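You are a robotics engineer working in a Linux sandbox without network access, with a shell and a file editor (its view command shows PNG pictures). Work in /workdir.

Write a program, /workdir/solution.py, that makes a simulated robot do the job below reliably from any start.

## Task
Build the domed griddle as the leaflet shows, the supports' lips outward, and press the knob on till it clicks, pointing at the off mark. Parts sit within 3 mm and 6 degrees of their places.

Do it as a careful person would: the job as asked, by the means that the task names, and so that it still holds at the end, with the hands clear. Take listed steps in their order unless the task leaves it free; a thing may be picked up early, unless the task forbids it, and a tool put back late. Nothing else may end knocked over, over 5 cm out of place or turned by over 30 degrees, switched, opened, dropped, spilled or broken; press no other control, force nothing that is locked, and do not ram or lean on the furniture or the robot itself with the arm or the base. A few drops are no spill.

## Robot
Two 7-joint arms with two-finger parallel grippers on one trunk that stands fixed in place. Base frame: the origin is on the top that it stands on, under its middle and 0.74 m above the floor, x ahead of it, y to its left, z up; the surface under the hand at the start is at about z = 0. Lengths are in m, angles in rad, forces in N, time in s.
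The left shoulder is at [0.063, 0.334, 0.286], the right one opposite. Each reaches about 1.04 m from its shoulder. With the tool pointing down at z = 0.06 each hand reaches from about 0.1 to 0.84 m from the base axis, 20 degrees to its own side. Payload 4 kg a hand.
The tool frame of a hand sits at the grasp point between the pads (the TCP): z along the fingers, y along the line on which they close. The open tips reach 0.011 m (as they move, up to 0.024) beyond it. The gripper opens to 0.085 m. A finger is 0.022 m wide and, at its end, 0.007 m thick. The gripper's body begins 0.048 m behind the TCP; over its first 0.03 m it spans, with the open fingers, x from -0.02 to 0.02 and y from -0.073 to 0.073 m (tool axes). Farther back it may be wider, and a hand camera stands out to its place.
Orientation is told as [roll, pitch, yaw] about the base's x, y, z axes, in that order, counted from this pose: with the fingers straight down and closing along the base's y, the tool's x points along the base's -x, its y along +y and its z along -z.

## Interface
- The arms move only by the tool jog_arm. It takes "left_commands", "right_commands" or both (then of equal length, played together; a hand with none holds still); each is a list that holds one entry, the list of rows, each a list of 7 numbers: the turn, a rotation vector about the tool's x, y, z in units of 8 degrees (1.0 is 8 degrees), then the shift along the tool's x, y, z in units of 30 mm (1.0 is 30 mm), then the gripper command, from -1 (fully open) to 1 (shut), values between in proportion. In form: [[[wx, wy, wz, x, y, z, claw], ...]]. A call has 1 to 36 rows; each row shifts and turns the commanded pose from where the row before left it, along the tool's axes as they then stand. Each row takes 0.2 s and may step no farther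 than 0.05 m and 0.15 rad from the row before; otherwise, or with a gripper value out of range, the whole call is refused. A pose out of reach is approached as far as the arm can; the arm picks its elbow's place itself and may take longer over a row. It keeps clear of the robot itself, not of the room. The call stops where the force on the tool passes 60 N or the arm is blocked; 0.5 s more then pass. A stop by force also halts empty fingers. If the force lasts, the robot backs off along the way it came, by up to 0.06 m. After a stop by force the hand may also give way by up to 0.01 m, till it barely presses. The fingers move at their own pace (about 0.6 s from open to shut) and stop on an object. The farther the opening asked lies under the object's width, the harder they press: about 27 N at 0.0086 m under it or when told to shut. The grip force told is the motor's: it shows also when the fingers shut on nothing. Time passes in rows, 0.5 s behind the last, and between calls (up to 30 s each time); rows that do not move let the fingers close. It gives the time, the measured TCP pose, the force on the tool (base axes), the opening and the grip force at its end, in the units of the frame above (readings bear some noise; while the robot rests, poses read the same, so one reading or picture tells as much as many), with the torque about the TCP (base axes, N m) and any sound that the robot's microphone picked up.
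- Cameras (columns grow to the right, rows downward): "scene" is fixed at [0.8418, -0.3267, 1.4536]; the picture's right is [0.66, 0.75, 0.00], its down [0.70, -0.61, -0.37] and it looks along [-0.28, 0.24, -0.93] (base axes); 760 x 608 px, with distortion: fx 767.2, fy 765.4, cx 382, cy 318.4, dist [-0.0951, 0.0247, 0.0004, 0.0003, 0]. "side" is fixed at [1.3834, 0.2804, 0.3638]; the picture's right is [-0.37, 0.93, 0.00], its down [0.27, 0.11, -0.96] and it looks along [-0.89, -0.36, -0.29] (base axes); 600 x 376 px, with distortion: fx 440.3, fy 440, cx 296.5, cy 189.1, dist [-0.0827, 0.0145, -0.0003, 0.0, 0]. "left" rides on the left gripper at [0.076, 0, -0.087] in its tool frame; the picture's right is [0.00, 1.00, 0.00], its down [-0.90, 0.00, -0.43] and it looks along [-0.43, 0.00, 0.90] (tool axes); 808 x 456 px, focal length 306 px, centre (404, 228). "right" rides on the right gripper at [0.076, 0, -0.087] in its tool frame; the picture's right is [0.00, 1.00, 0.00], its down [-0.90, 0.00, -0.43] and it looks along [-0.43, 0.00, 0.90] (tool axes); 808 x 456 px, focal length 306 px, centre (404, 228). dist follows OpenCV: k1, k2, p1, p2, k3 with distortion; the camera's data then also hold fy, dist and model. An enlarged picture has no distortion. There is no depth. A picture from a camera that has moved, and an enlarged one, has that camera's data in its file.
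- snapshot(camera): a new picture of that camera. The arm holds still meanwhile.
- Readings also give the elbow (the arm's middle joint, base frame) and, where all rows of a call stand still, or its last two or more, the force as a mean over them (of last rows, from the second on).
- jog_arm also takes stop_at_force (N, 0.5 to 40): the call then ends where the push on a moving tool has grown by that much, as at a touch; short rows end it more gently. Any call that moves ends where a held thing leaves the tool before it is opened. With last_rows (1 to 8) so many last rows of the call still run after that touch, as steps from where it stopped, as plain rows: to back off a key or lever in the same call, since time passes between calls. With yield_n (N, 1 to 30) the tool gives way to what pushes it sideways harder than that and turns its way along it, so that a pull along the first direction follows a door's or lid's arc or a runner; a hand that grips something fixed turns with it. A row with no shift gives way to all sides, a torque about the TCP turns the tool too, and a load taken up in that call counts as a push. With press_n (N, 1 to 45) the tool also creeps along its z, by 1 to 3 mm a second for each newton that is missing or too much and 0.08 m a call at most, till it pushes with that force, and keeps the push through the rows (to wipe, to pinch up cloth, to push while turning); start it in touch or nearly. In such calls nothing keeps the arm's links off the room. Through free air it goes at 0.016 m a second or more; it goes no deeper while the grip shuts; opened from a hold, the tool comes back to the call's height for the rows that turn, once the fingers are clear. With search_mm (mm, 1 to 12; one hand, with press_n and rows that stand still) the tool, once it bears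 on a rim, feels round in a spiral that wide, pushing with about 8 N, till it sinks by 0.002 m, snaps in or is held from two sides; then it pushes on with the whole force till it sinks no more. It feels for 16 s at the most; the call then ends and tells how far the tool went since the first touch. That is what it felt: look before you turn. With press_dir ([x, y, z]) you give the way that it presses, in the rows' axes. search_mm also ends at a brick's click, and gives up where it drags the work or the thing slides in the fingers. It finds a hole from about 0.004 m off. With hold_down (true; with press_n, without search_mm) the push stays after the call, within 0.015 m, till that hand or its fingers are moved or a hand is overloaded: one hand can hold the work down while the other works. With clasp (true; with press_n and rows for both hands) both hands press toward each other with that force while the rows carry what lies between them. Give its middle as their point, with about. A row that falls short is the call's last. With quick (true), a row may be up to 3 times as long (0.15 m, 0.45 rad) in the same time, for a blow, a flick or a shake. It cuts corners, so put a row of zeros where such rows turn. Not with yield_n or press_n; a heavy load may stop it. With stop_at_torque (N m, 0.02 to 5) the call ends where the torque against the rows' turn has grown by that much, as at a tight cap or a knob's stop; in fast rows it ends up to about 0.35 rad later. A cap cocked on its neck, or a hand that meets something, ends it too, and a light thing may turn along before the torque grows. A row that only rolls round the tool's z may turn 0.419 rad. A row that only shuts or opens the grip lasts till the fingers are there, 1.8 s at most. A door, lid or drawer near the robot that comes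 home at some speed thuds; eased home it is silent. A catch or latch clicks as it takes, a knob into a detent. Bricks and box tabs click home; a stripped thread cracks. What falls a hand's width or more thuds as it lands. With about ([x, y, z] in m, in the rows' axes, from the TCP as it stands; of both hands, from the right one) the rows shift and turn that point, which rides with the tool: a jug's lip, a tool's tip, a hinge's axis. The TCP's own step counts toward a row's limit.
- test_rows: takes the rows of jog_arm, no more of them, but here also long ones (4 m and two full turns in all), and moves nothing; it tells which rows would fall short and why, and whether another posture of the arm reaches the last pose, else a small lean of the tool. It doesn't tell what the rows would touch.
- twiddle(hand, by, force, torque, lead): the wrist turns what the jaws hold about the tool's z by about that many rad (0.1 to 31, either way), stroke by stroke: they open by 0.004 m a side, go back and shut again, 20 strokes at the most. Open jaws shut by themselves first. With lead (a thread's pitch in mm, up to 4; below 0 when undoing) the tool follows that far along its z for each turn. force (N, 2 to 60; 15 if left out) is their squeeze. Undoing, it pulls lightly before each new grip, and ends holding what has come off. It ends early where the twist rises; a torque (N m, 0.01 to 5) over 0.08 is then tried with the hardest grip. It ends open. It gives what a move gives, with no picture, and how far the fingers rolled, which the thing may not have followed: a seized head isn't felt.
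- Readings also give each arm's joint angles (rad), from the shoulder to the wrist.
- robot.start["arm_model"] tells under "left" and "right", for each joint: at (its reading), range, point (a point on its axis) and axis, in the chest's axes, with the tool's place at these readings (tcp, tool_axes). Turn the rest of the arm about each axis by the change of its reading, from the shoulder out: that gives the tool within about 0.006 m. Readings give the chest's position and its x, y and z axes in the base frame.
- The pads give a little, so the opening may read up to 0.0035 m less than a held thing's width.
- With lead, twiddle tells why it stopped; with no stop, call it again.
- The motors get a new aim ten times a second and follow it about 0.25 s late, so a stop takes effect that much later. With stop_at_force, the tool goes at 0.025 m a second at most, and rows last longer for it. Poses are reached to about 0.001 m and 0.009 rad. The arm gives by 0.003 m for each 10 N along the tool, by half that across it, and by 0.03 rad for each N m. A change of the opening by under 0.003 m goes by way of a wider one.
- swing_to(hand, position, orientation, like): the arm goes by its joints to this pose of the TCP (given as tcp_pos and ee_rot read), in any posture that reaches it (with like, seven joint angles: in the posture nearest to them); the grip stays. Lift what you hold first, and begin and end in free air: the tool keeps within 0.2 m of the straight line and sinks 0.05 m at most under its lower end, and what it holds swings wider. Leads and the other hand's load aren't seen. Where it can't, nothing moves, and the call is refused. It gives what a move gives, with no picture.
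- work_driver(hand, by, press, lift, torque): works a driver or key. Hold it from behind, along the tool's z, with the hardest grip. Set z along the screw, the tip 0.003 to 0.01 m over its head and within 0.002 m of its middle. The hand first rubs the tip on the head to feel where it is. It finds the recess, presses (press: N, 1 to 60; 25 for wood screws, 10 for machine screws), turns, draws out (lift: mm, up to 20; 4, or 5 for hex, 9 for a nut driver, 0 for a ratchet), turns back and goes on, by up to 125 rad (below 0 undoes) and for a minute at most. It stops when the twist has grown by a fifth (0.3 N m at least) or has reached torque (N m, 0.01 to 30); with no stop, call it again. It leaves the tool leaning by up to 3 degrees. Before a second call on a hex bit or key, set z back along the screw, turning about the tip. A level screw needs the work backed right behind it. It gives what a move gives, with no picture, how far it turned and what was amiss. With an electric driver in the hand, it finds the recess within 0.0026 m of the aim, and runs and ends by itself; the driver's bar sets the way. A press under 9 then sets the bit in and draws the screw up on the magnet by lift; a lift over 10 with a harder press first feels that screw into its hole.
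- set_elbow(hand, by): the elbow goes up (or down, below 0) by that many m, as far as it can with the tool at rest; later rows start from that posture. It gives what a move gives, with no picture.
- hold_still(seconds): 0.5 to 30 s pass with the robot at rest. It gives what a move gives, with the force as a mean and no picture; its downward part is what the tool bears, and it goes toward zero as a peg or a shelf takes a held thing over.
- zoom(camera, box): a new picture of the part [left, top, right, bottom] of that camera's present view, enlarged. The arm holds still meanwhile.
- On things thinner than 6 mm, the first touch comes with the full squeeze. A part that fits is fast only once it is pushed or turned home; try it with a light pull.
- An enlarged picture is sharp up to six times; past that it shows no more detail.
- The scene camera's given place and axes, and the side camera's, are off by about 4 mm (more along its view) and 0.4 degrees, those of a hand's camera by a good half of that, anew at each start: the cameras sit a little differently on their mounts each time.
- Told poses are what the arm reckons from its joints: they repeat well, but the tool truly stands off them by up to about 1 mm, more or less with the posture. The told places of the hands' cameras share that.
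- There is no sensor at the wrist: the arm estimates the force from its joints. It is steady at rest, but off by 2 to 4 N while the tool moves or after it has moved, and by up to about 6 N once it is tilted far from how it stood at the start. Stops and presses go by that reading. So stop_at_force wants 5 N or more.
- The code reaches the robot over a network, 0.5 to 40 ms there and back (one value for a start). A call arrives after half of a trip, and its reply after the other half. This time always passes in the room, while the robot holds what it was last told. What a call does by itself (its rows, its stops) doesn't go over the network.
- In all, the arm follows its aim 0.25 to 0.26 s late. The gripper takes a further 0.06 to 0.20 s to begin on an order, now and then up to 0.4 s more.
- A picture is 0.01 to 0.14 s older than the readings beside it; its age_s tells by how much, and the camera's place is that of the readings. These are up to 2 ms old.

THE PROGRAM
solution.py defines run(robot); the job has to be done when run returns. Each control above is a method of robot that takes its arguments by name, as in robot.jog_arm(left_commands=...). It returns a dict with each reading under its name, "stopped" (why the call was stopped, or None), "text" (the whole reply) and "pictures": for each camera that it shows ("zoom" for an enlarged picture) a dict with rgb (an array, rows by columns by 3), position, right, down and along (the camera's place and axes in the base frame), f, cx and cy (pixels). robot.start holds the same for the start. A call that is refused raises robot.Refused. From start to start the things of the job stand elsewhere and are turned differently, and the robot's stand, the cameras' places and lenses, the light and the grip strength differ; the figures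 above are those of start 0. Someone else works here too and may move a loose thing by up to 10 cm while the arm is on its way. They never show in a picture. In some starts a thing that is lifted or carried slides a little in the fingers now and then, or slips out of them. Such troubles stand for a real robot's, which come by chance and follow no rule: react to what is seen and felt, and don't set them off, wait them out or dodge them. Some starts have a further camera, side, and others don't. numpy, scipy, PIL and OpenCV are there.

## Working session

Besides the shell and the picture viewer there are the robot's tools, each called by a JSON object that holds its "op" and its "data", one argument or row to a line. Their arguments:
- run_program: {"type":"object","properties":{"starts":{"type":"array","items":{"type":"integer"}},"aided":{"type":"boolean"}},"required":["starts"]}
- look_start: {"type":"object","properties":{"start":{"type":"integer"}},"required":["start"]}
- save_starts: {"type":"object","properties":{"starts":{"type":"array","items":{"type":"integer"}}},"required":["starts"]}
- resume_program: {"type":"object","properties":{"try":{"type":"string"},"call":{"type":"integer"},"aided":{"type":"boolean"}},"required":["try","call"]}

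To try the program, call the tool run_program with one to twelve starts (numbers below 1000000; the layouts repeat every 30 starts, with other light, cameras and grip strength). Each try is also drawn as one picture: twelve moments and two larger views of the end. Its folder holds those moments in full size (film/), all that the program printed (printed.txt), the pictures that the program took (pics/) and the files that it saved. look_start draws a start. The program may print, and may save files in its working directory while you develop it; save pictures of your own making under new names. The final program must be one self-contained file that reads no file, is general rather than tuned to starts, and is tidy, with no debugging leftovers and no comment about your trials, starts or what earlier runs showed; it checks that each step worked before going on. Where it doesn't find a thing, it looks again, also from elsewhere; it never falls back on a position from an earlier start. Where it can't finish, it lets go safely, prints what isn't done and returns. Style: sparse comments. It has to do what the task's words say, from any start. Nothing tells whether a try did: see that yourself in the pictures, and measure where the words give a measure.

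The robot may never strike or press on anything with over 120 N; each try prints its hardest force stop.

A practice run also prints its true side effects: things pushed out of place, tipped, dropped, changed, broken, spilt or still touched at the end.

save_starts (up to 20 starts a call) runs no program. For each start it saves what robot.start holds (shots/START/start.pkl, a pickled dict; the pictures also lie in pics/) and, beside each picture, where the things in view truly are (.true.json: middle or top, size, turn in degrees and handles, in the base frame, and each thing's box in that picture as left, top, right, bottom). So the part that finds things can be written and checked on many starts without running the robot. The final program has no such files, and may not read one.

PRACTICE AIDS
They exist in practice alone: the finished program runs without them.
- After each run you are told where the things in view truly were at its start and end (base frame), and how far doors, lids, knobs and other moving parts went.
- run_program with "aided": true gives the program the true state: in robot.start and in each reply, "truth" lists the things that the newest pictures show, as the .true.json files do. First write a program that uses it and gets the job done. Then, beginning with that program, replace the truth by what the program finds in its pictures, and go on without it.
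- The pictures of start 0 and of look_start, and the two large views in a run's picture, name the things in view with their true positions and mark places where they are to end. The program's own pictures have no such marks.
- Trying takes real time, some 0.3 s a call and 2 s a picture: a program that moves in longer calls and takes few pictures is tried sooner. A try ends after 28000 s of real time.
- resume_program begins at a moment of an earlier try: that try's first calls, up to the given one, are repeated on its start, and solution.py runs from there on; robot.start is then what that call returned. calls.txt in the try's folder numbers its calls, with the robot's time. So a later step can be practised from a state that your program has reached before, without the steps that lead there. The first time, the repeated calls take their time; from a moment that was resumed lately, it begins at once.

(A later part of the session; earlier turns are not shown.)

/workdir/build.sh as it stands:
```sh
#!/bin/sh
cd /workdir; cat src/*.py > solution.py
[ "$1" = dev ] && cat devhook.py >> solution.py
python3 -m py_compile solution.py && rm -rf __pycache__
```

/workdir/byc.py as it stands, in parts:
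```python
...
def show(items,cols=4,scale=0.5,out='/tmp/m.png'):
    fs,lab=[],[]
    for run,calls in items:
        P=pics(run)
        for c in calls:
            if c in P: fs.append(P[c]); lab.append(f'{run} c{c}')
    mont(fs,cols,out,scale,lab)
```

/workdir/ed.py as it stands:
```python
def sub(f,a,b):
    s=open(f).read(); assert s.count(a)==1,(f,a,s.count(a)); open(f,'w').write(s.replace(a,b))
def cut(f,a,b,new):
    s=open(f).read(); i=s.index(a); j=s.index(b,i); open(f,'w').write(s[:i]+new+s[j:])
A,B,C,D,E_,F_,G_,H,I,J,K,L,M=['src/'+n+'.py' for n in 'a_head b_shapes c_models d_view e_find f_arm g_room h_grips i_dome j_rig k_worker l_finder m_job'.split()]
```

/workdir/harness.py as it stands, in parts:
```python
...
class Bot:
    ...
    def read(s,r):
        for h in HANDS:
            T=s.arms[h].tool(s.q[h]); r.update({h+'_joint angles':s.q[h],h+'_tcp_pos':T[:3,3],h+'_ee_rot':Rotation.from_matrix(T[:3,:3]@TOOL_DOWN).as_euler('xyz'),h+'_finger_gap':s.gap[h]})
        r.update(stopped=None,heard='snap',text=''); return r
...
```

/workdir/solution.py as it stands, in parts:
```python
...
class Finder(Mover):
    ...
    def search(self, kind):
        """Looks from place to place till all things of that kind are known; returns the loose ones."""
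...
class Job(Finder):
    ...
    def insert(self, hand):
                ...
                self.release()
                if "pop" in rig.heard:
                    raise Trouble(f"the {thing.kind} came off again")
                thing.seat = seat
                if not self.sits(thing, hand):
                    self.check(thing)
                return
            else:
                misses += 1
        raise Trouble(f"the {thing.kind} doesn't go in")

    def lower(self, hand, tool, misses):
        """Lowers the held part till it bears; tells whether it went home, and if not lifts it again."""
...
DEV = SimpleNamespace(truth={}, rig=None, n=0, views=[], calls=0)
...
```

```bash
cd /workdir && export OMP_NUM_THREADS=1 OPENBLAS_NUM_THREADS=1 && python3 - <<'EOF'
from ed import *
sub(M,'''                misses += 1
''','''                misses += 1
                if misses == 3:
                    break
''')
EOF
./build.sh && awk 'length>120{print FILENAME": "FNR}' solution.py; python3 - <<'EOF'
import ast,re,collections
s=open('/workdir/solution.py').read(); t=ast.parse(s); words=collections.Counter(re.findall(r'\w+',s))
names=[n.name for n in ast.walk(t) if isinstance(n,(ast.FunctionDef,ast.ClassDef))]+[x.id for n in ast.walk(t) if isinstance(n,ast.Assign) for y in n.targets for x in ast.walk(y) if isinstance(x,ast.Name)]
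print('unused',[n for n in set(names) if words[n]<2]); print(len(s.splitlines()),'lines'); print([l for l in s.splitlines() if re.search(r'open\(|truth|pickle|DEV|start \d',l)])
EOF
cp solution.py /tmp/sol_033.py; rm -rf /tmp/src_033; cp -r src /tmp/src_033
```

```text
unused ['__bool__']
2166 lines
[]
```

{"op": "run_program", "data": {
  "starts": [149,150,151,152,154,155,156,157,158,159,160,161]
}}

```text
start 149: the program ran to its end; ended at 367 s after 230 calls; force stops 0; side effects: none; picture: runs/033_start149/film.png
truly, at the start (base frame, m): griddle base middle [0.407, -0.01, 0.034], turned -178.0 degrees; burner body middle [0.169, 0.029, 0.016], turned 112.0 degrees; flame ring middle [0.143, 0.146, 0.011], turned 151.0 degrees; burner cap middle [-0.005, -0.125, 0.009], turned 29.0 degrees; dome support middle [0.442, -0.201, 0.026], turned 161.0 degrees; dome support middle [0.278, -0.216, 0.026], turned -131.0 degrees; dome support middle [0.126, -0.282, 0.026], turned 67.0 degrees; griddle dome middle [0.773, 0.072, 0.028], turned 142.0 degrees; control knob middle [0.247, 0.027, 0.011], turned -158.0 degrees; leaflet middle [0.451, -0.366, 0.133], turned 178.0 degrees
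truly, at the end (base frame, m): griddle base middle [0.407, -0.01, 0.034], turned -178.0 degrees; burner body middle [0.401, -0.032, 0.04], turned -177.0 degrees; flame ring middle [0.408, -0.032, 0.059], turned 154.0 degrees; burner cap middle [0.408, -0.032, 0.072], turned 32.0 degrees; dome support middle [0.323, 0.013, 0.067], turned 152.0 degrees; dome support middle [0.412, -0.129, 0.067], turned -88.0 degrees; dome support middle [0.49, 0.02, 0.067], turned 33.0 degrees; griddle dome middle [0.409, -0.032, 0.11], turned 2.0 degrees; control knob middle [0.403, 0.096, 0.052], turned -178.0 degrees; leaflet middle [0.451, -0.366, 0.133], turned 178.0 degrees
The griddle is built.

start 150: the program ran to its end; ended at 568 s after 315 calls; force stops 0; side effects: none; picture: runs/033_start150/film.png
truly, at the start (base frame, m): griddle base middle [0.495, -0.088, 0.034], turned -179.0 degrees; burner body middle [0.414, 0.129, 0.016], turned 19.0 degrees; flame ring middle [0.224, -0.322, 0.011], turned -129.0 degrees; burner cap middle [0.201, 0.029, 0.009], turned -97.0 degrees; dome support middle [0.269, -0.119, 0.007], turned -137.0 degrees; dome support middle [0.158, -0.147, 0.026], turned -177.0 degrees; dome support middle [0.048, -0.101, 0.026], turned 45.0 degrees; griddle dome middle [0.791, -0.035, 0.028], turned 54.0 degrees; control knob middle [0.285, -0.079, 0.011], turned -63.0 degrees; leaflet middle [0.542, -0.357, 0.133], turned 177.0 degrees
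truly, at the end (base frame, m): griddle base middle [0.495, -0.088, 0.034], turned -179.0 degrees; burner body middle [0.488, -0.111, 0.04], turned -178.0 degrees; flame ring middle [0.496, -0.111, 0.059], turned -171.0 degrees; burner cap middle [0.496, -0.111, 0.072], turned -168.0 degrees; dome support middle [0.497, -0.207, 0.067], turned -89.0 degrees; dome support middle [0.41, -0.064, 0.067], turned 151.0 degrees; dome support middle [0.579, -0.06, 0.067], turned 30.0 degrees; griddle dome middle [0.496, -0.11, 0.11], turned 1.0 degrees; control knob middle [0.493, 0.018, 0.052], turned -179.0 degrees; leaflet middle [0.543, -0.36, 0.133], turned 178.0 degrees
Trouble: the ring slipped out of the fingers
Trouble: the support slipped out of the fingers
The griddle is built.

start 151: the program ran to its end; ended at 313 s after 198 calls; force stops 0; side effects: none; picture: runs/033_start151/film.png
truly, at the start (base frame, m): griddle base middle [0.347, 0.165, 0.034], turned -134.0 degrees; burner body middle [0.042, 0.109, 0.016], turned 19.0 degrees; flame ring middle [0.161, 0.018, 0.011], turned 3.0 degrees; burner cap middle [0.237, -0.217, 0.009], turned -94.0 degrees; dome support middle [0.252, -0.007, 0.026], turned -104.0 degrees; dome support middle [0.301, -0.119, 0.026], turned -10.0 degrees; dome support middle [0.173, -0.159, 0.031], turned -135.0 degrees; griddle dome middle [0.527, 0.423, 0.028], turned -83.0 degrees; control knob middle [0.082, -0.035, 0.011], turned 128.0 degrees; leaflet middle [0.556, -0.023, 0.133], turned -131.0 degrees
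truly, at the end (base frame, m): griddle base middle [0.347, 0.165, 0.034], turned -134.0 degrees; burner body middle [0.358, 0.145, 0.04], turned -134.0 degrees; flame ring middle [0.362, 0.149, 0.059], turned 37.0 degrees; burner cap middle [0.362, 0.149, 0.072], turned -92.0 degrees; dome support middle [0.27, 0.122, 0.067], turned -164.0 degrees; dome support middle [0.385, 0.244, 0.067], turned 76.0 degrees; dome support middle [0.433, 0.082, 0.067], turned -44.0 degrees; griddle dome middle [0.362, 0.149, 0.11], turned -134.0 degrees; control knob middle [0.27, 0.238, 0.052], turned -135.0 degrees; leaflet middle [0.556, -0.023, 0.133], turned -131.0 degrees
The griddle is built.

start 152: the program ran to its end; ended at 357 s after 221 calls; force stops 0; side effects: none; picture: runs/033_start152/film.png
truly, at the start (base frame, m): griddle base middle [0.281, 0.113, 0.034], turned -84.0 degrees; burner body middle [0.187, -0.151, 0.016], turned 99.0 degrees; flame ring middle [0.102, -0.117, 0.011], turned 175.0 degrees; burner cap middle [0.497, -0.299, 0.009], turned 27.0 degrees; dome support middle [0.357, -0.15, 0.026], turned -173.0 degrees; dome support middle [0.411, -0.048, 0.026], turned 101.0 degrees; dome support middle [0.434, -0.178, 0.026], turned 77.0 degrees; griddle dome middle [0.284, 0.458, 0.028], turned 20.0 degrees; control knob middle [0.26, -0.103, 0.011], turned -115.0 degrees; leaflet middle [0.571, 0.078, 0.133], turned -89.0 degrees
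truly, at the end (base frame, m): griddle base middle [0.281, 0.113, 0.034], turned -84.0 degrees; burner body middle [0.304, 0.108, 0.04], turned -85.0 degrees; burner cap middle [0.303, 0.114, 0.072], turned 92.0 degrees; dome support middle [0.263, 0.026, 0.067], turned -114.0 degrees; dome support middle [0.4, 0.125, 0.067], turned 6.0 degrees; dome support middle [0.246, 0.193, 0.067], turned 126.0 degrees; griddle dome middle [0.303, 0.115, 0.11], turned 96.0 degrees; control knob middle [0.176, 0.102, 0.052], turned -84.0 degrees; leaflet middle [0.571, 0.078, 0.133], turned -89.0 degrees
The griddle is built.

start 154: the program ran to its end; ended at 306 s after 196 calls; force stops 0; side effects: none; picture: runs/033_start154/film.png
truly, at the start (base frame, m): griddle base middle [0.278, -0.248, 0.034], turned -93.0 degrees; burner body middle [0.105, -0.566, 0.016], turned 12.0 degrees; flame ring middle [0.313, -0.432, 0.011], turned 119.0 degrees; burner cap middle [0.253, -0.653, 0.009], turned -158.0 degrees; dome support middle [0.509, -0.431, 0.026], turned 148.0 degrees; dome support middle [0.338, -0.514, 0.026], turned -5.0 degrees; dome support middle [0.484, -0.559, 0.026], turned 138.0 degrees; griddle dome middle [0.21, 0.107, 0.028], turned -88.0 degrees; control knob middle [0.269, -0.509, 0.011], turned -67.0 degrees; leaflet middle [0.565, -0.135, 0.133], turned -92.0 degrees
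truly, at the end (base frame, m): griddle base middle [0.278, -0.248, 0.034], turned -93.0 degrees; burner body middle [0.3, -0.257, 0.04], turned -93.0 degrees; flame ring middle [0.3, -0.25, 0.059], turned 131.0 degrees; dome support middle [0.248, -0.331, 0.067], turned -123.0 degrees; dome support middle [0.398, -0.254, 0.067], turned -3.0 degrees; dome support middle [0.256, -0.163, 0.067], turned 117.0 degrees; griddle dome middle [0.301, -0.25, 0.11], turned -93.0 degrees; control knob middle [0.173, -0.243, 0.052], turned -93.0 degrees; leaflet middle [0.565, -0.135, 0.133], turned -92.0 degrees
The griddle is built.

start 155: the program ran to its end; ended at 584 s after 318 calls; force stops 0; side effects: none; picture: runs/033_start155/film.png
truly, at the start (base frame, m): griddle base middle [0.431, -0.059, 0.034], turned -176.0 degrees; burner body middle [0.106, 0.105, 0.016], turned 120.0 degrees; flame ring middle [0.109, -0.047, 0.011], turned 101.0 degrees; burner cap middle [0.214, 0.019, 0.009], turned -150.0 degrees; dome support middle [0.257, -0.144, 0.026], turned -46.0 degrees; dome support middle [0.257, -0.27, 0.026], turned -153.0 degrees; dome support middle [0.154, -0.344, 0.026], turned 25.0 degrees; griddle dome middle [0.696, -0.007, 0.028], turned -92.0 degrees; control knob middle [0.186, -0.109, 0.011], turned -65.0 degrees; leaflet middle [0.553, -0.367, 0.133], turned 180.0 degrees
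truly, at the end (base frame, m): griddle base middle [0.431, -0.059, 0.034], turned -176.0 degrees; burner body middle [0.426, -0.082, 0.04], turned -177.0 degrees; flame ring middle [0.432, -0.082, 0.059], turned 105.0 degrees; burner cap middle [0.432, -0.082, 0.072], turned -147.0 degrees; dome support middle [0.512, -0.028, 0.067], turned 34.0 degrees; dome support middle [0.439, -0.179, 0.067], turned -86.0 degrees; dome support middle [0.345, -0.04, 0.067], turned 154.0 degrees; griddle dome middle [0.432, -0.08, 0.11], turned -176.0 degrees; control knob middle [0.423, 0.046, 0.052], turned -176.0 degrees; leaflet middle [0.553, -0.368, 0.133], turned 180.0 degrees
Trouble: the ring isn't gripped
Trouble: the ring isn't where it was
Trouble: the ring slipped out of the fingers
Trouble: the support slipped out of the fingers
Trouble: the dome slipped out of the fingers
The griddle is built.

start 156: the program ran to its end; ended at 389 s after 221 calls; force stops 0; side effects: none; picture: runs/033_start156/film.png
truly, at the start (base frame, m): griddle base middle [0.3, 0.134, 0.034], turned -89.0 degrees; burner body middle [0.115, -0.053, 0.016], turned -28.0 degrees; flame ring middle [0.252, -0.194, 0.011], turned 25.0 degrees; burner cap middle [0.312, -0.058, 0.009], turned -129.0 degrees; dome support middle [0.607, -0.105, 0.026], turned -149.0 degrees; dome support middle [0.511, -0.115, 0.026], turned 51.0 degrees; dome support middle [0.28, -0.284, 0.026], turned -57.0 degrees; griddle dome middle [0.364, 0.453, 0.028], turned 74.0 degrees; control knob middle [0.349, -0.173, 0.011], turned -21.0 degrees; leaflet middle [0.614, 0.15, 0.133], turned -90.0 degrees
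truly, at the end (base frame, m): griddle base middle [0.3, 0.134, 0.034], turned -89.0 degrees; burner body middle [0.322, 0.127, 0.04], turned -89.0 degrees; flame ring middle [0.322, 0.134, 0.059], turned 12.0 degrees; burner cap middle [0.322, 0.135, 0.072], turned -98.0 degrees; dome support middle [0.419, 0.136, 0.067], turned 2.0 degrees; dome support middle [0.275, 0.049, 0.067], turned -119.0 degrees; dome support middle [0.272, 0.218, 0.067], turned 122.0 degrees; griddle dome middle [0.322, 0.135, 0.11], turned 91.0 degrees; control knob middle [0.194, 0.133, 0.052], turned -89.0 degrees; leaflet middle [0.614, 0.15, 0.133], turned -90.0 degrees
Trouble: the support slipped out of the fingers
The griddle is built.

start 157: the program ran to its end; ended at 428 s after 257 calls; force stops 0; side effects: none; picture: runs/033_start157/film.png
truly, at the start (base frame, m): griddle base middle [0.47, -0.078, 0.034], turned -167.0 degrees; burner body middle [0.199, 0.054, 0.016], turned 140.0 degrees; flame ring middle [0.043, -0.097, 0.011], turned -86.0 degrees; burner cap middle [0.101, 0.044, 0.009], turned 51.0 degrees; dome support middle [0.263, -0.256, 0.007], turned 1.0 degrees; dome support middle [0.24, -0.368, 0.026], turned -66.0 degrees; dome support middle [0.118, -0.255, 0.026], turned 132.0 degrees; griddle dome middle [0.81, 0.042, 0.028], turned -50.0 degrees; control knob middle [0.285, -0.108, 0.011], turned -132.0 degrees; leaflet middle [0.56, -0.366, 0.133], turned -179.0 degrees
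truly, at the end (base frame, m): griddle base middle [0.47, -0.078, 0.034], turned -167.0 degrees; burner body middle [0.469, -0.102, 0.04], turned -167.0 degrees; flame ring middle [0.475, -0.1, 0.059], turned -25.0 degrees; burner cap middle [0.476, -0.1, 0.072], turned 110.0 degrees; dome support middle [0.546, -0.033, 0.067], turned 43.0 degrees; dome support middle [0.498, -0.195, 0.067], turned -77.0 degrees; dome support middle [0.382, -0.072, 0.067], turned 164.0 degrees; griddle dome middle [0.476, -0.098, 0.11], turned -167.0 degrees; control knob middle [0.446, 0.025, 0.052], turned -167.0 degrees; leaflet middle [0.56, -0.366, 0.133], turned -179.0 degrees
The griddle is built.

start 158: the program ran to its end; ended at 417 s after 253 calls; force stops 0; side effects: none; picture: runs/033_start158/film.png
truly, at the start (base frame, m): griddle base middle [0.542, 0.021, 0.034], turned -175.0 degrees; burner body middle [0.16, 0.141, 0.016], turned -134.0 degrees; flame ring middle [0.285, 0.094, 0.011], turned 72.0 degrees; burner cap middle [0.348, -0.069, 0.009], turned -137.0 degrees; dome support middle [0.262, -0.028, 0.026], turned -6.0 degrees; dome support middle [0.16, -0.115, 0.026], turned -146.0 degrees; dome support middle [0.108, -0.247, 0.026], turned -117.0 degrees; griddle dome middle [0.848, -0.077, 0.028], turned 93.0 degrees; control knob middle [0.182, -0.067, 0.011], turned -175.0 degrees; leaflet middle [0.564, -0.353, 0.133], turned -176.0 degrees
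truly, at the end (base frame, m): griddle base middle [0.542, 0.021, 0.034], turned -175.0 degrees; burner body middle [0.537, -0.002, 0.04], turned -175.0 degrees; flame ring middle [0.544, -0.001, 0.059], turned 63.0 degrees; burner cap middle [0.543, -0.001, 0.072], turned -176.0 degrees; dome support middle [0.623, 0.054, 0.067], turned 34.0 degrees; dome support middle [0.552, -0.098, 0.067], turned -85.0 degrees; dome support middle [0.455, 0.04, 0.067], turned 155.0 degrees; griddle dome middle [0.543, -0.001, 0.11], turned 5.0 degrees; control knob middle [0.533, 0.126, 0.052], turned -175.0 degrees; leaflet middle [0.564, -0.353, 0.133], turned -176.0 degrees
Trouble: the support slipped out of the fingers
The griddle is built.

start 159: the program ran to its end; ended at 445 s after 257 calls; force stops 0; side effects: none; picture: runs/033_start159/film.png
truly, at the start (base frame, m): griddle base middle [0.449, 0.038, 0.034], turned 165.0 degrees; burner body middle [0.195, -0.336, 0.016], turned -86.0 degrees; flame ring middle [0.112, 0.004, 0.011], turned 9.0 degrees; burner cap middle [0.25, -0.114, 0.009], turned 67.0 degrees; dome support middle [0.333, -0.193, 0.026], turned 30.0 degrees; dome support middle [0.22, -0.185, 0.031], turned 0.0 degrees; dome support middle [0.12, -0.267, 0.026], turned -150.0 degrees; griddle dome middle [0.777, -0.044, 0.028], turned 106.0 degrees; control knob middle [0.242, -0.016, 0.011], turned -160.0 degrees; leaflet middle [0.501, -0.35, 0.133], turned -178.0 degrees
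truly, at the end (base frame, m): griddle base middle [0.449, 0.038, 0.034], turned 165.0 degrees; burner body middle [0.436, 0.019, 0.04], turned 166.0 degrees; flame ring middle [0.444, 0.016, 0.059], turned -34.0 degrees; burner cap middle [0.444, 0.016, 0.072], turned 67.0 degrees; dome support middle [0.537, 0.042, 0.067], turned 15.0 degrees; dome support middle [0.374, 0.084, 0.067], turned 135.0 degrees; dome support middle [0.419, -0.077, 0.067], turned -105.0 degrees; griddle dome middle [0.443, 0.016, 0.11], turned 166.0 degrees; control knob middle [0.476, 0.14, 0.052], turned 166.0 degrees; leaflet middle [0.501, -0.35, 0.133], turned -178.0 degrees
Trouble: the body slipped out of the fingers
The griddle is built.

start 160: the program ran to its end; ended at 475 s after 253 calls; force stops 0; side effects: none; picture: runs/033_start160/film.png
truly, at the start (base frame, m): griddle base middle [0.456, -0.091, 0.034], turned -179.0 degrees; burner body middle [0.184, 0.085, 0.016], turned -146.0 degrees; flame ring middle [0.254, -0.109, 0.011], turned -106.0 degrees; burner cap middle [0.257, -0.019, 0.009], turned 156.0 degrees; dome support middle [0.259, -0.258, 0.007], turned 164.0 degrees; dome support middle [0.163, -0.281, 0.026], turned 177.0 degrees; dome support middle [0.108, -0.266, 0.026], turned -146.0 degrees; griddle dome middle [0.761, -0.026, 0.028], turned -135.0 degrees; control knob middle [0.142, -0.075, 0.011], turned 50.0 degrees; leaflet middle [0.542, -0.369, 0.133], turned 178.0 degrees
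truly, at the end (base frame, m): griddle base middle [0.456, -0.091, 0.034], turned -179.0 degrees; burner body middle [0.45, -0.113, 0.04], turned -179.0 degrees; flame ring middle [0.457, -0.113, 0.059], turned -105.0 degrees; burner cap middle [0.456, -0.114, 0.072], turned 128.0 degrees; dome support middle [0.54, -0.064, 0.067], turned 31.0 degrees; dome support middle [0.372, -0.065, 0.067], turned 150.0 degrees; dome support middle [0.457, -0.21, 0.067], turned -90.0 degrees; griddle dome middle [0.457, -0.114, 0.11], turned -179.0 degrees; control knob middle [0.455, 0.015, 0.052], turned -180.0 degrees; leaflet middle [0.542, -0.369, 0.133], turned 178.0 degrees
The griddle is built.

start 161: the program ran to its end; ended at 518 s after 308 calls; force stops 0; side effects: none; picture: runs/033_start161/film.png
truly, at the start (base frame, m): griddle base middle [0.502, -0.039, 0.034], turned 173.0 degrees; burner body middle [0.34, 0.212, 0.016], turned 75.0 degrees; flame ring middle [0.242, -0.033, 0.011], turned -77.0 degrees; burner cap middle [0.02, -0.106, 0.009], turned 76.0 degrees; dome support middle [0.28, -0.185, 0.031], turned 180.0 degrees; dome support middle [0.19, -0.268, 0.026], turned 167.0 degrees; dome support middle [0.135, -0.294, 0.026], turned -155.0 degrees; griddle dome middle [0.849, 0.064, 0.028], turned -85.0 degrees; control knob middle [0.332, -0.127, 0.011], turned 91.0 degrees; leaflet middle [0.564, -0.317, 0.133], turned 178.0 degrees
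truly, at the end (base frame, m): griddle base middle [0.502, -0.039, 0.034], turned 173.0 degrees; burner body middle [0.493, -0.061, 0.04], turned 172.0 degrees; flame ring middle [0.5, -0.061, 0.059], turned -129.0 degrees; burner cap middle [0.5, -0.062, 0.072], turned -122.0 degrees; dome support middle [0.422, -0.003, 0.067], turned 143.0 degrees; dome support middle [0.488, -0.158, 0.067], turned -97.0 degrees; dome support middle [0.589, -0.024, 0.067], turned 23.0 degrees; griddle dome middle [0.5, -0.062, 0.11], turned 173.0 degrees; control knob middle [0.515, 0.065, 0.052], turned 173.0 degrees; leaflet middle [0.564, -0.317, 0.133], turned 178.0 degrees
Trouble: the cap slipped out of the fingers
Trouble: the cap slipped out of the fingers
Trouble: the dome may not sit right
The griddle is built.
```

```bash
cd /workdir && cat endcheck.py && cmp solution.py /tmp/sol_033.py && echo same && cat > /tmp/rows033.txt <<'EOF'
149|407 -10 -178|401 -32 40 -177|408 -32 59|408 -32 72|323 13 67 152|412 -129 67 -88|490 20 67 33|409 -32 110 2|403 96 52 -178
150|495 -88 -179|488 -111 40 -178|496 -111 59|496 -111 72|497 -207 67 -89|410 -64 67 151|579 -60 67 30|496 -110 110 1|493 18 52 -179
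151|347 165 -134|358 145 40 -134|362 149 59|362 149 72|270 122 67 -164|385 244 67 76|433 82 67 -44|362 149 110 -134|270 238 52 -135
152|281 113 -84|304 108 40 -85|?|303 114 72|263 26 67 -114|400 125 67 6|246 193 67 126|303 115 110 96|176 102 52 -84
154|278 -248 -93|300 -257 40 -93|300 -250 59|?|248 -331 67 -123|398 -254 67 -3|256 -163 67 117|301 -250 110 -93|173 -243 52 -93
155|431 -59 -176|426 -82 40 -177|432 -82 59|432 -82 72|512 -28 67 34|439 -179 67 -86|345 -40 67 154|432 -80 110 -176|423 46 52 -176
156|300 134 -89|322 127 40 -89|322 134 59|322 135 72|419 136 67 2|275 49 67 -119|272 218 67 122|322 135 110 91|194 133 52 -89
157|470 -78 -167|469 -102 40 -167|475 -100 59|476 -100 72|546 -33 67 43|498 -195 67 -77|382 -72 67 164|476 -98 110 -167|446 25 52 -167
158|542 21 -175|537 -2 40 -175|544 -1 59|543 -1 72|623 54 67 34|552 -98 67 -85|455 40 67 155|543 -1 110 5|533 126 52 -175
159|449 38 165|436 19 40 166|444 16 59|444 16 72|537 42 67 15|374 84 67 135|419 -77 67 -105|443 16 110 166|476 140 52 166
160|456 -91 -179|450 -113 40 -179|457 -113 59|456 -114 72|540 -64 67 31|372 -65 67 150|457 -210 67 -90|457 -114 110 -179|455 15 52 -180
161|502 -39 173|493 -61 40 172|500 -61 59|500 -62 72|422 -3 67 143|488 -158 67 -97|589 -24 67 23|500 -62 110 173|515 65 52 173
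EOF
ls runs | tail -15
```

```text
import sys, numpy as np
# rows: start | base x y yaw | body x y z yaw | ring x y z | cap x y z | 3 x support x y z yaw | dome x y z yaw | knob x y z yaw
def R(a): a=np.radians(a); return np.array([[np.cos(a),-np.sin(a)],[np.sin(a),np.cos(a)]])
def w(a,p=360): return abs((a+p/2)%p-p/2)
for l in sys.stdin:
    if not l.strip(): continue
    P=[np.array(x.split(),float) for x in l.split('|')]; n=int(P[0][0]); b=P[1]; yaw=b[2]
    def off(p,xy,z): return np.linalg.norm(np.r_[p[:2]-b[:2]-R(yaw)@np.array(xy)*1e3, p[2]-z])
    out=[('body',off(P[2],(0.0069,0.0225),40),w(P[2][3]-yaw)),('ring',off(P[3],(0,0.0225),59),0),('cap',off(P[4],(0,0.0225),72),0)]
    used=set()
    for s in P[5:8]:
        d,a=min((off(s,np.array((0,0.0225))+R(a)@(0.0975,0),67),a) for a in (90,210,330)); used.add(a); out.append(('sup',d,w(s[3]-yaw-a)))
    out+=[('dome',off(P[8],(0,0.0225),110),w(P[8][3]-yaw,180)),('knob',off(P[9],(0,-0.106),52),w(P[9][3]-yaw))]
    ok=len(used)==3 and all(d<=3 and a<=6 for _,d,a in out)
    print(n,'OK ' if ok else 'BAD',' '.join(f'{k} {d:.1f}/{a:.0f}' for k,d,a in out))
same
032_start142
032_start145
032_start147
033_start149
033_start150
033_start151
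033_start152
033_start154
033_start155
033_start156
033_start157
033_start158
033_start159
033_start160
033_start161
```

```bash
cd /workdir && export OMP_NUM_THREADS=1 OPENBLAS_NUM_THREADS=1 && sed -i 's/def off(p,xy,z): return /def off(p,xy,z): return np.nan if np.isnan(p).any() else /; s/np.array(x.split(),float) for x/np.array((x if x.strip()!="?" else "nan nan nan").split(),float) for x/; s/all(d<=3 and a<=6 for/all(not d>3 and a<=6 for/' endcheck.py && python3 endcheck.py < /tmp/rows033.txt; ls runs/033_start152 runs/033_start152/film; cat mont.py
```

```text
149 OK  body 0.7/1 ring 0.5/0 cap 0.5/0 sup 1.3/0 sup 1.2/0 sup 0.9/1 dome 1.3/0 knob 0.3/0
150 OK  body 0.6/1 ring 0.8/0 cap 0.8/0 sup 1.0/0 sup 0.8/0 sup 0.3/1 dome 0.8/0 knob 0.2/0
151 OK  body 0.7/0 ring 1.2/0 cap 1.2/0 sup 0.7/0 sup 1.8/0 sup 0.5/0 dome 1.2/0 knob 1.0/1
152 OK  body 0.5/1 ring nan/0 cap 1.4/0 sup 0.8/0 sup 0.6/0 sup 1.2/0 dome 0.5/0 knob 0.4/0
154 OK  body 0.9/0 ring 0.9/0 cap nan/0 sup 0.6/0 sup 0.3/0 sup 0.7/0 dome 1.0/0 knob 1.0/0
155 OK  body 0.3/1 ring 0.8/0 cap 0.8/0 sup 1.8/0 sup 0.5/0 sup 1.3/0 dome 1.6/0 knob 1.0/0
156 OK  body 0.8/0 ring 0.6/0 cap 0.8/0 sup 1.0/1 sup 0.3/0 sup 0.3/1 dome 0.8/0 knob 0.9/0
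157 OK  body 0.8/0 ring 0.1/0 cap 0.9/0 sup 0.6/0 sup 1.0/0 sup 0.6/1 dome 2.1/0 knob 0.3/0
158 OK  body 0.1/0 ring 0.4/0 cap 1.0/0 sup 1.0/1 sup 0.7/0 sup 0.6/0 dome 1.0/0 knob 0.6/0
159 OK  body 1.1/1 ring 0.9/0 cap 0.9/0 sup 0.6/0 sup 1.2/0 sup 1.4/0 dome 0.3/1 knob 0.6/1
160 OK  body 0.8/0 ring 0.8/0 cap 0.6/0 sup 0.7/0 sup 1.5/1 sup 1.5/1 dome 0.8/0 knob 0.9/1
161 OK  body 0.8/1 ring 0.8/0 cap 1.0/0 sup 0.7/0 sup 0.6/0 sup 0.8/0 dome 1.0/0 knob 1.2/0
runs/033_start152:
calls.txt
film
film.png
pics
printed.txt
solution.py

runs/033_start152/film:
00_0s.png
01_18s.png
02_47s.png
03_68s.png
04_97s.png
05_118s.png
06_149s.png
07_177s.png
08_209s.png
09_247s.png
10_309s.png
11_357s.png
import sys,numpy as np
from PIL import Image,ImageDraw
def mont(files,cols,out,scale=1.0,labels=None):
    ims=[Image.open(f).convert('RGB') if isinstance(f,str) else Image.fromarray(f) for f in files]
    w=int(max(i.width for i in ims)*scale);h=int(max(i.height for i in ims)*scale)
    rows=(len(ims)+cols-1)//cols
    M=Image.new('RGB',(w*cols,h*rows))
    for k,i in enumerate(ims):
        j=i.resize((int(i.width*scale),int(i.height*scale)),Image.LANCZOS)
        if labels: ImageDraw.Draw(j).text((3,3),str(labels[k]),fill=(255,255,0))
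        M.paste(j,((k%cols)*w,(k//cols)*h))
    M.save(out)
if __name__=='__main__':
    mont(sys.argv[4:],int(sys.argv[2]),sys.argv[1],float(sys.argv[3]),[f.split('/')[-1][:7] for f in sys.argv[4:]])
```

```bash
cd /workdir && python3 -c "
from PIL import Image
im=Image.open('runs/033_start152/film.png'); print(im.size)
im=Image.open('runs/033_start152/film/11_357s.png'); print(im.size)
"; python3 mont.py /tmp/m.png 4 0.6 $(for d in runs/033_start*; do ls $d/film/11_*; done)
```

```text
(1280, 1000)
(640, 400)
```

View /tmp/m.png

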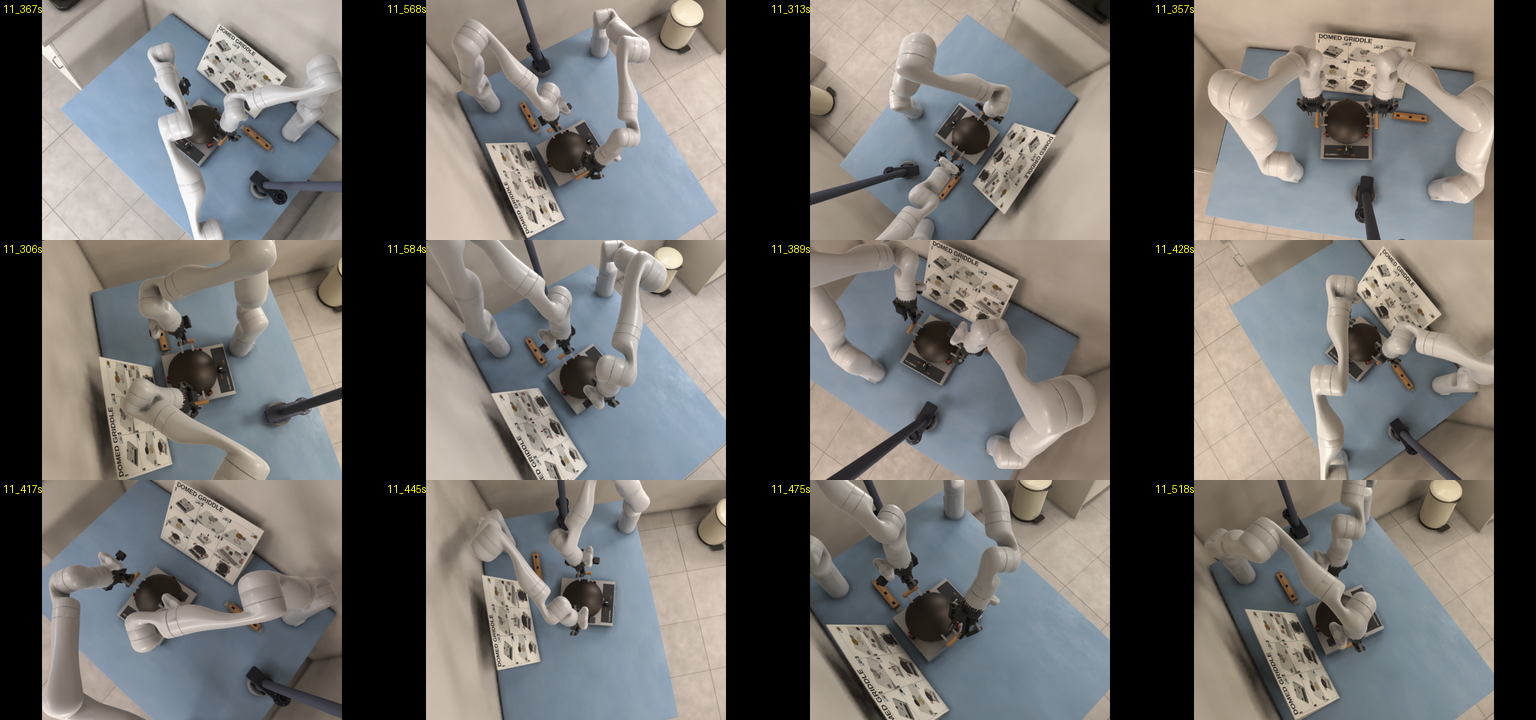

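View /workdir/runs/033_start152/film.png

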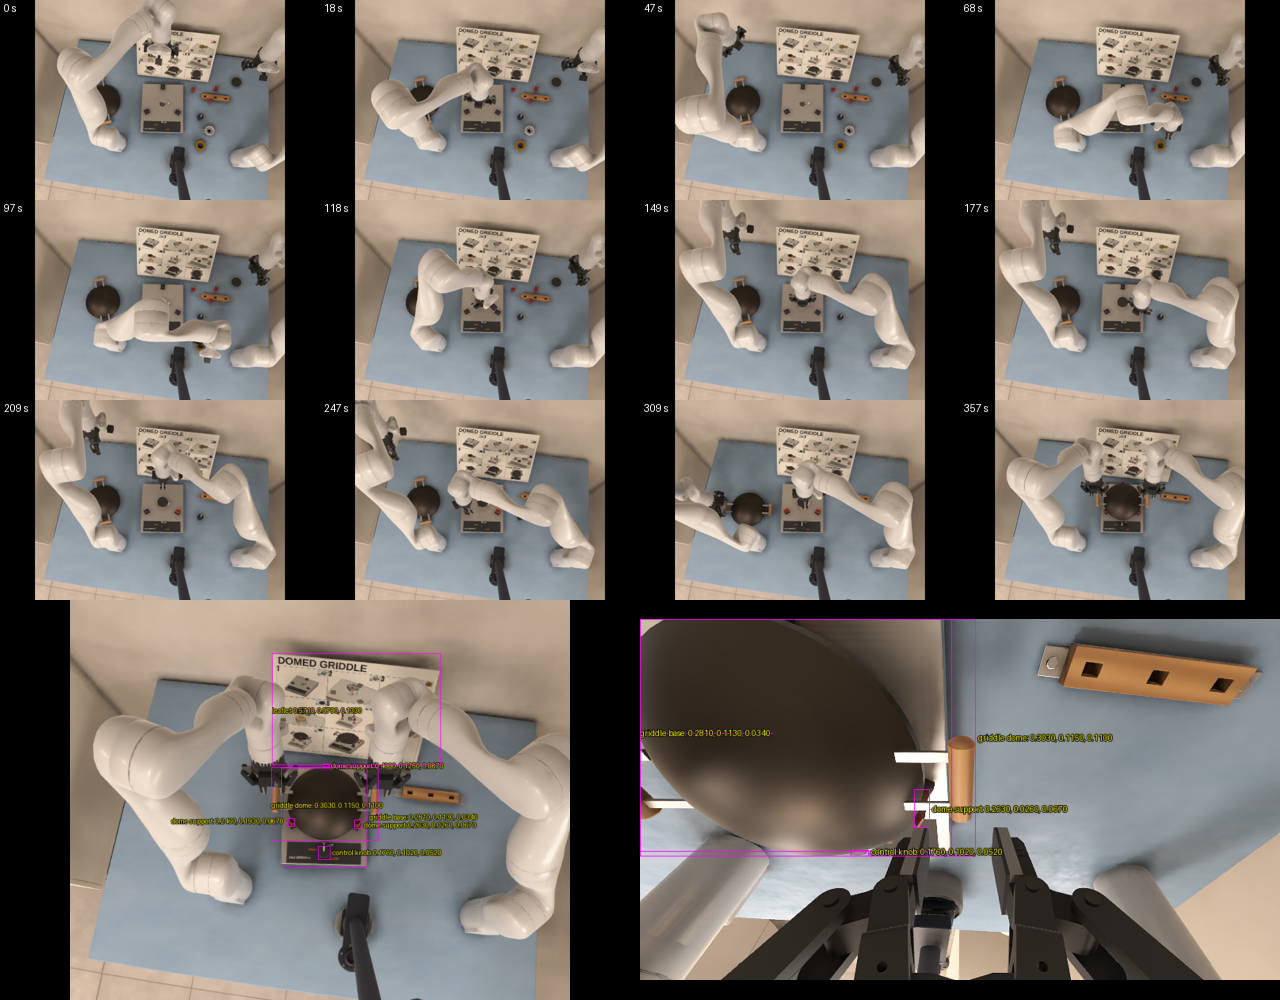

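```bash
cd /workdir && cat byc.py | head -40; for s in 152 154; do echo == $s; cat runs/033_start$s/printed.txt | tail -20; grep -n -i "snapshot\|click" runs/033_start$s/calls.txt | cut -c1-150 | tail -25; done
```

```text
import glob,sys
from mont import mont
def pics(run):
    fs=[f for f in sorted(glob.glob(f'runs/{run}/pics/*.png')) if not f.split('/')[-1].startswith('000')]
    cs=[int(l.split()[0]) for l in open(f'runs/{run}/calls.txt') if l.split()[3] in('snapshot','zoom')]
    assert len(fs)==len(cs),(len(fs),len(cs)); return dict(zip(cs,fs))
def show(items,cols=4,scale=0.5,out='/tmp/m.png'):
    fs,lab=[],[]
    for run,calls in items:
        P=pics(run)
        for c in calls:
            if c in P: fs.append(P[c]); lab.append(f'{run} c{c}')
    mont(fs,cols,out,scale,lab)
== 152
The griddle is built.
79:79 154.9 s snapshot
90:90 173.8 s snapshot
92:92 175.2 s snapshot
101:101 185.5 s snapshot
112:112 207.6 s snapshot
114:114 209.0 s snapshot
123:123 220.7 s snapshot
135:135 237.7 s snapshot
137:137 239.1 s snapshot
146:146 252.2 s snapshot
157:157 267.4 s snapshot
159:159 269.0 s snapshot
169:169 280.6 s snapshot
176:176 284.8 s snapshot
179:179 293.9 s snapshot
190:190 312.8 s snapshot
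197:197 316.0 s snapshot
201:201 328.6 s snapshot
202:202 328.7 s snapshot
208:208 342.2 s snapshot
209:209 342.3 s snapshot
212:212 346.8 s snapshot
213:213 346.9 s snapshot
220:220 356.6 s snapshot
221:221 356.7 s snapshot
== 154
The griddle is built.
57:57 112.9 s snapshot
67:67 131.8 s snapshot
69:69 133.1 s snapshot
78:78 144.2 s snapshot
89:89 162.9 s snapshot
91:91 165.0 s snapshot
101:101 176.5 s snapshot
112:112 195.3 s snapshot
114:114 196.9 s snapshot
122:122 206.2 s snapshot
133:133 225.3 s snapshot
135:135 226.7 s snapshot
143:143 237.9 s snapshot
154:154 253.9 s snapshot
156:156 255.5 s snapshot
165:165 265.7 s snapshot
172:172 269.7 s snapshot
176:176 278.6 s snapshot
177:177 278.7 s snapshot
183:183 292.7 s snapshot
184:184 292.8 s snapshot
187:187 296.9 s snapshot
188:188 297.0 s snapshot
195:195 306.3 s snapshot
196:196 306.4 s snapshot
```

```bash
cd /workdir && python3 -c "
from byc import *
show([('033_start152',[169,176]),('033_start154',[165,172])],2,0.9)"
```

```text
(no output)
```

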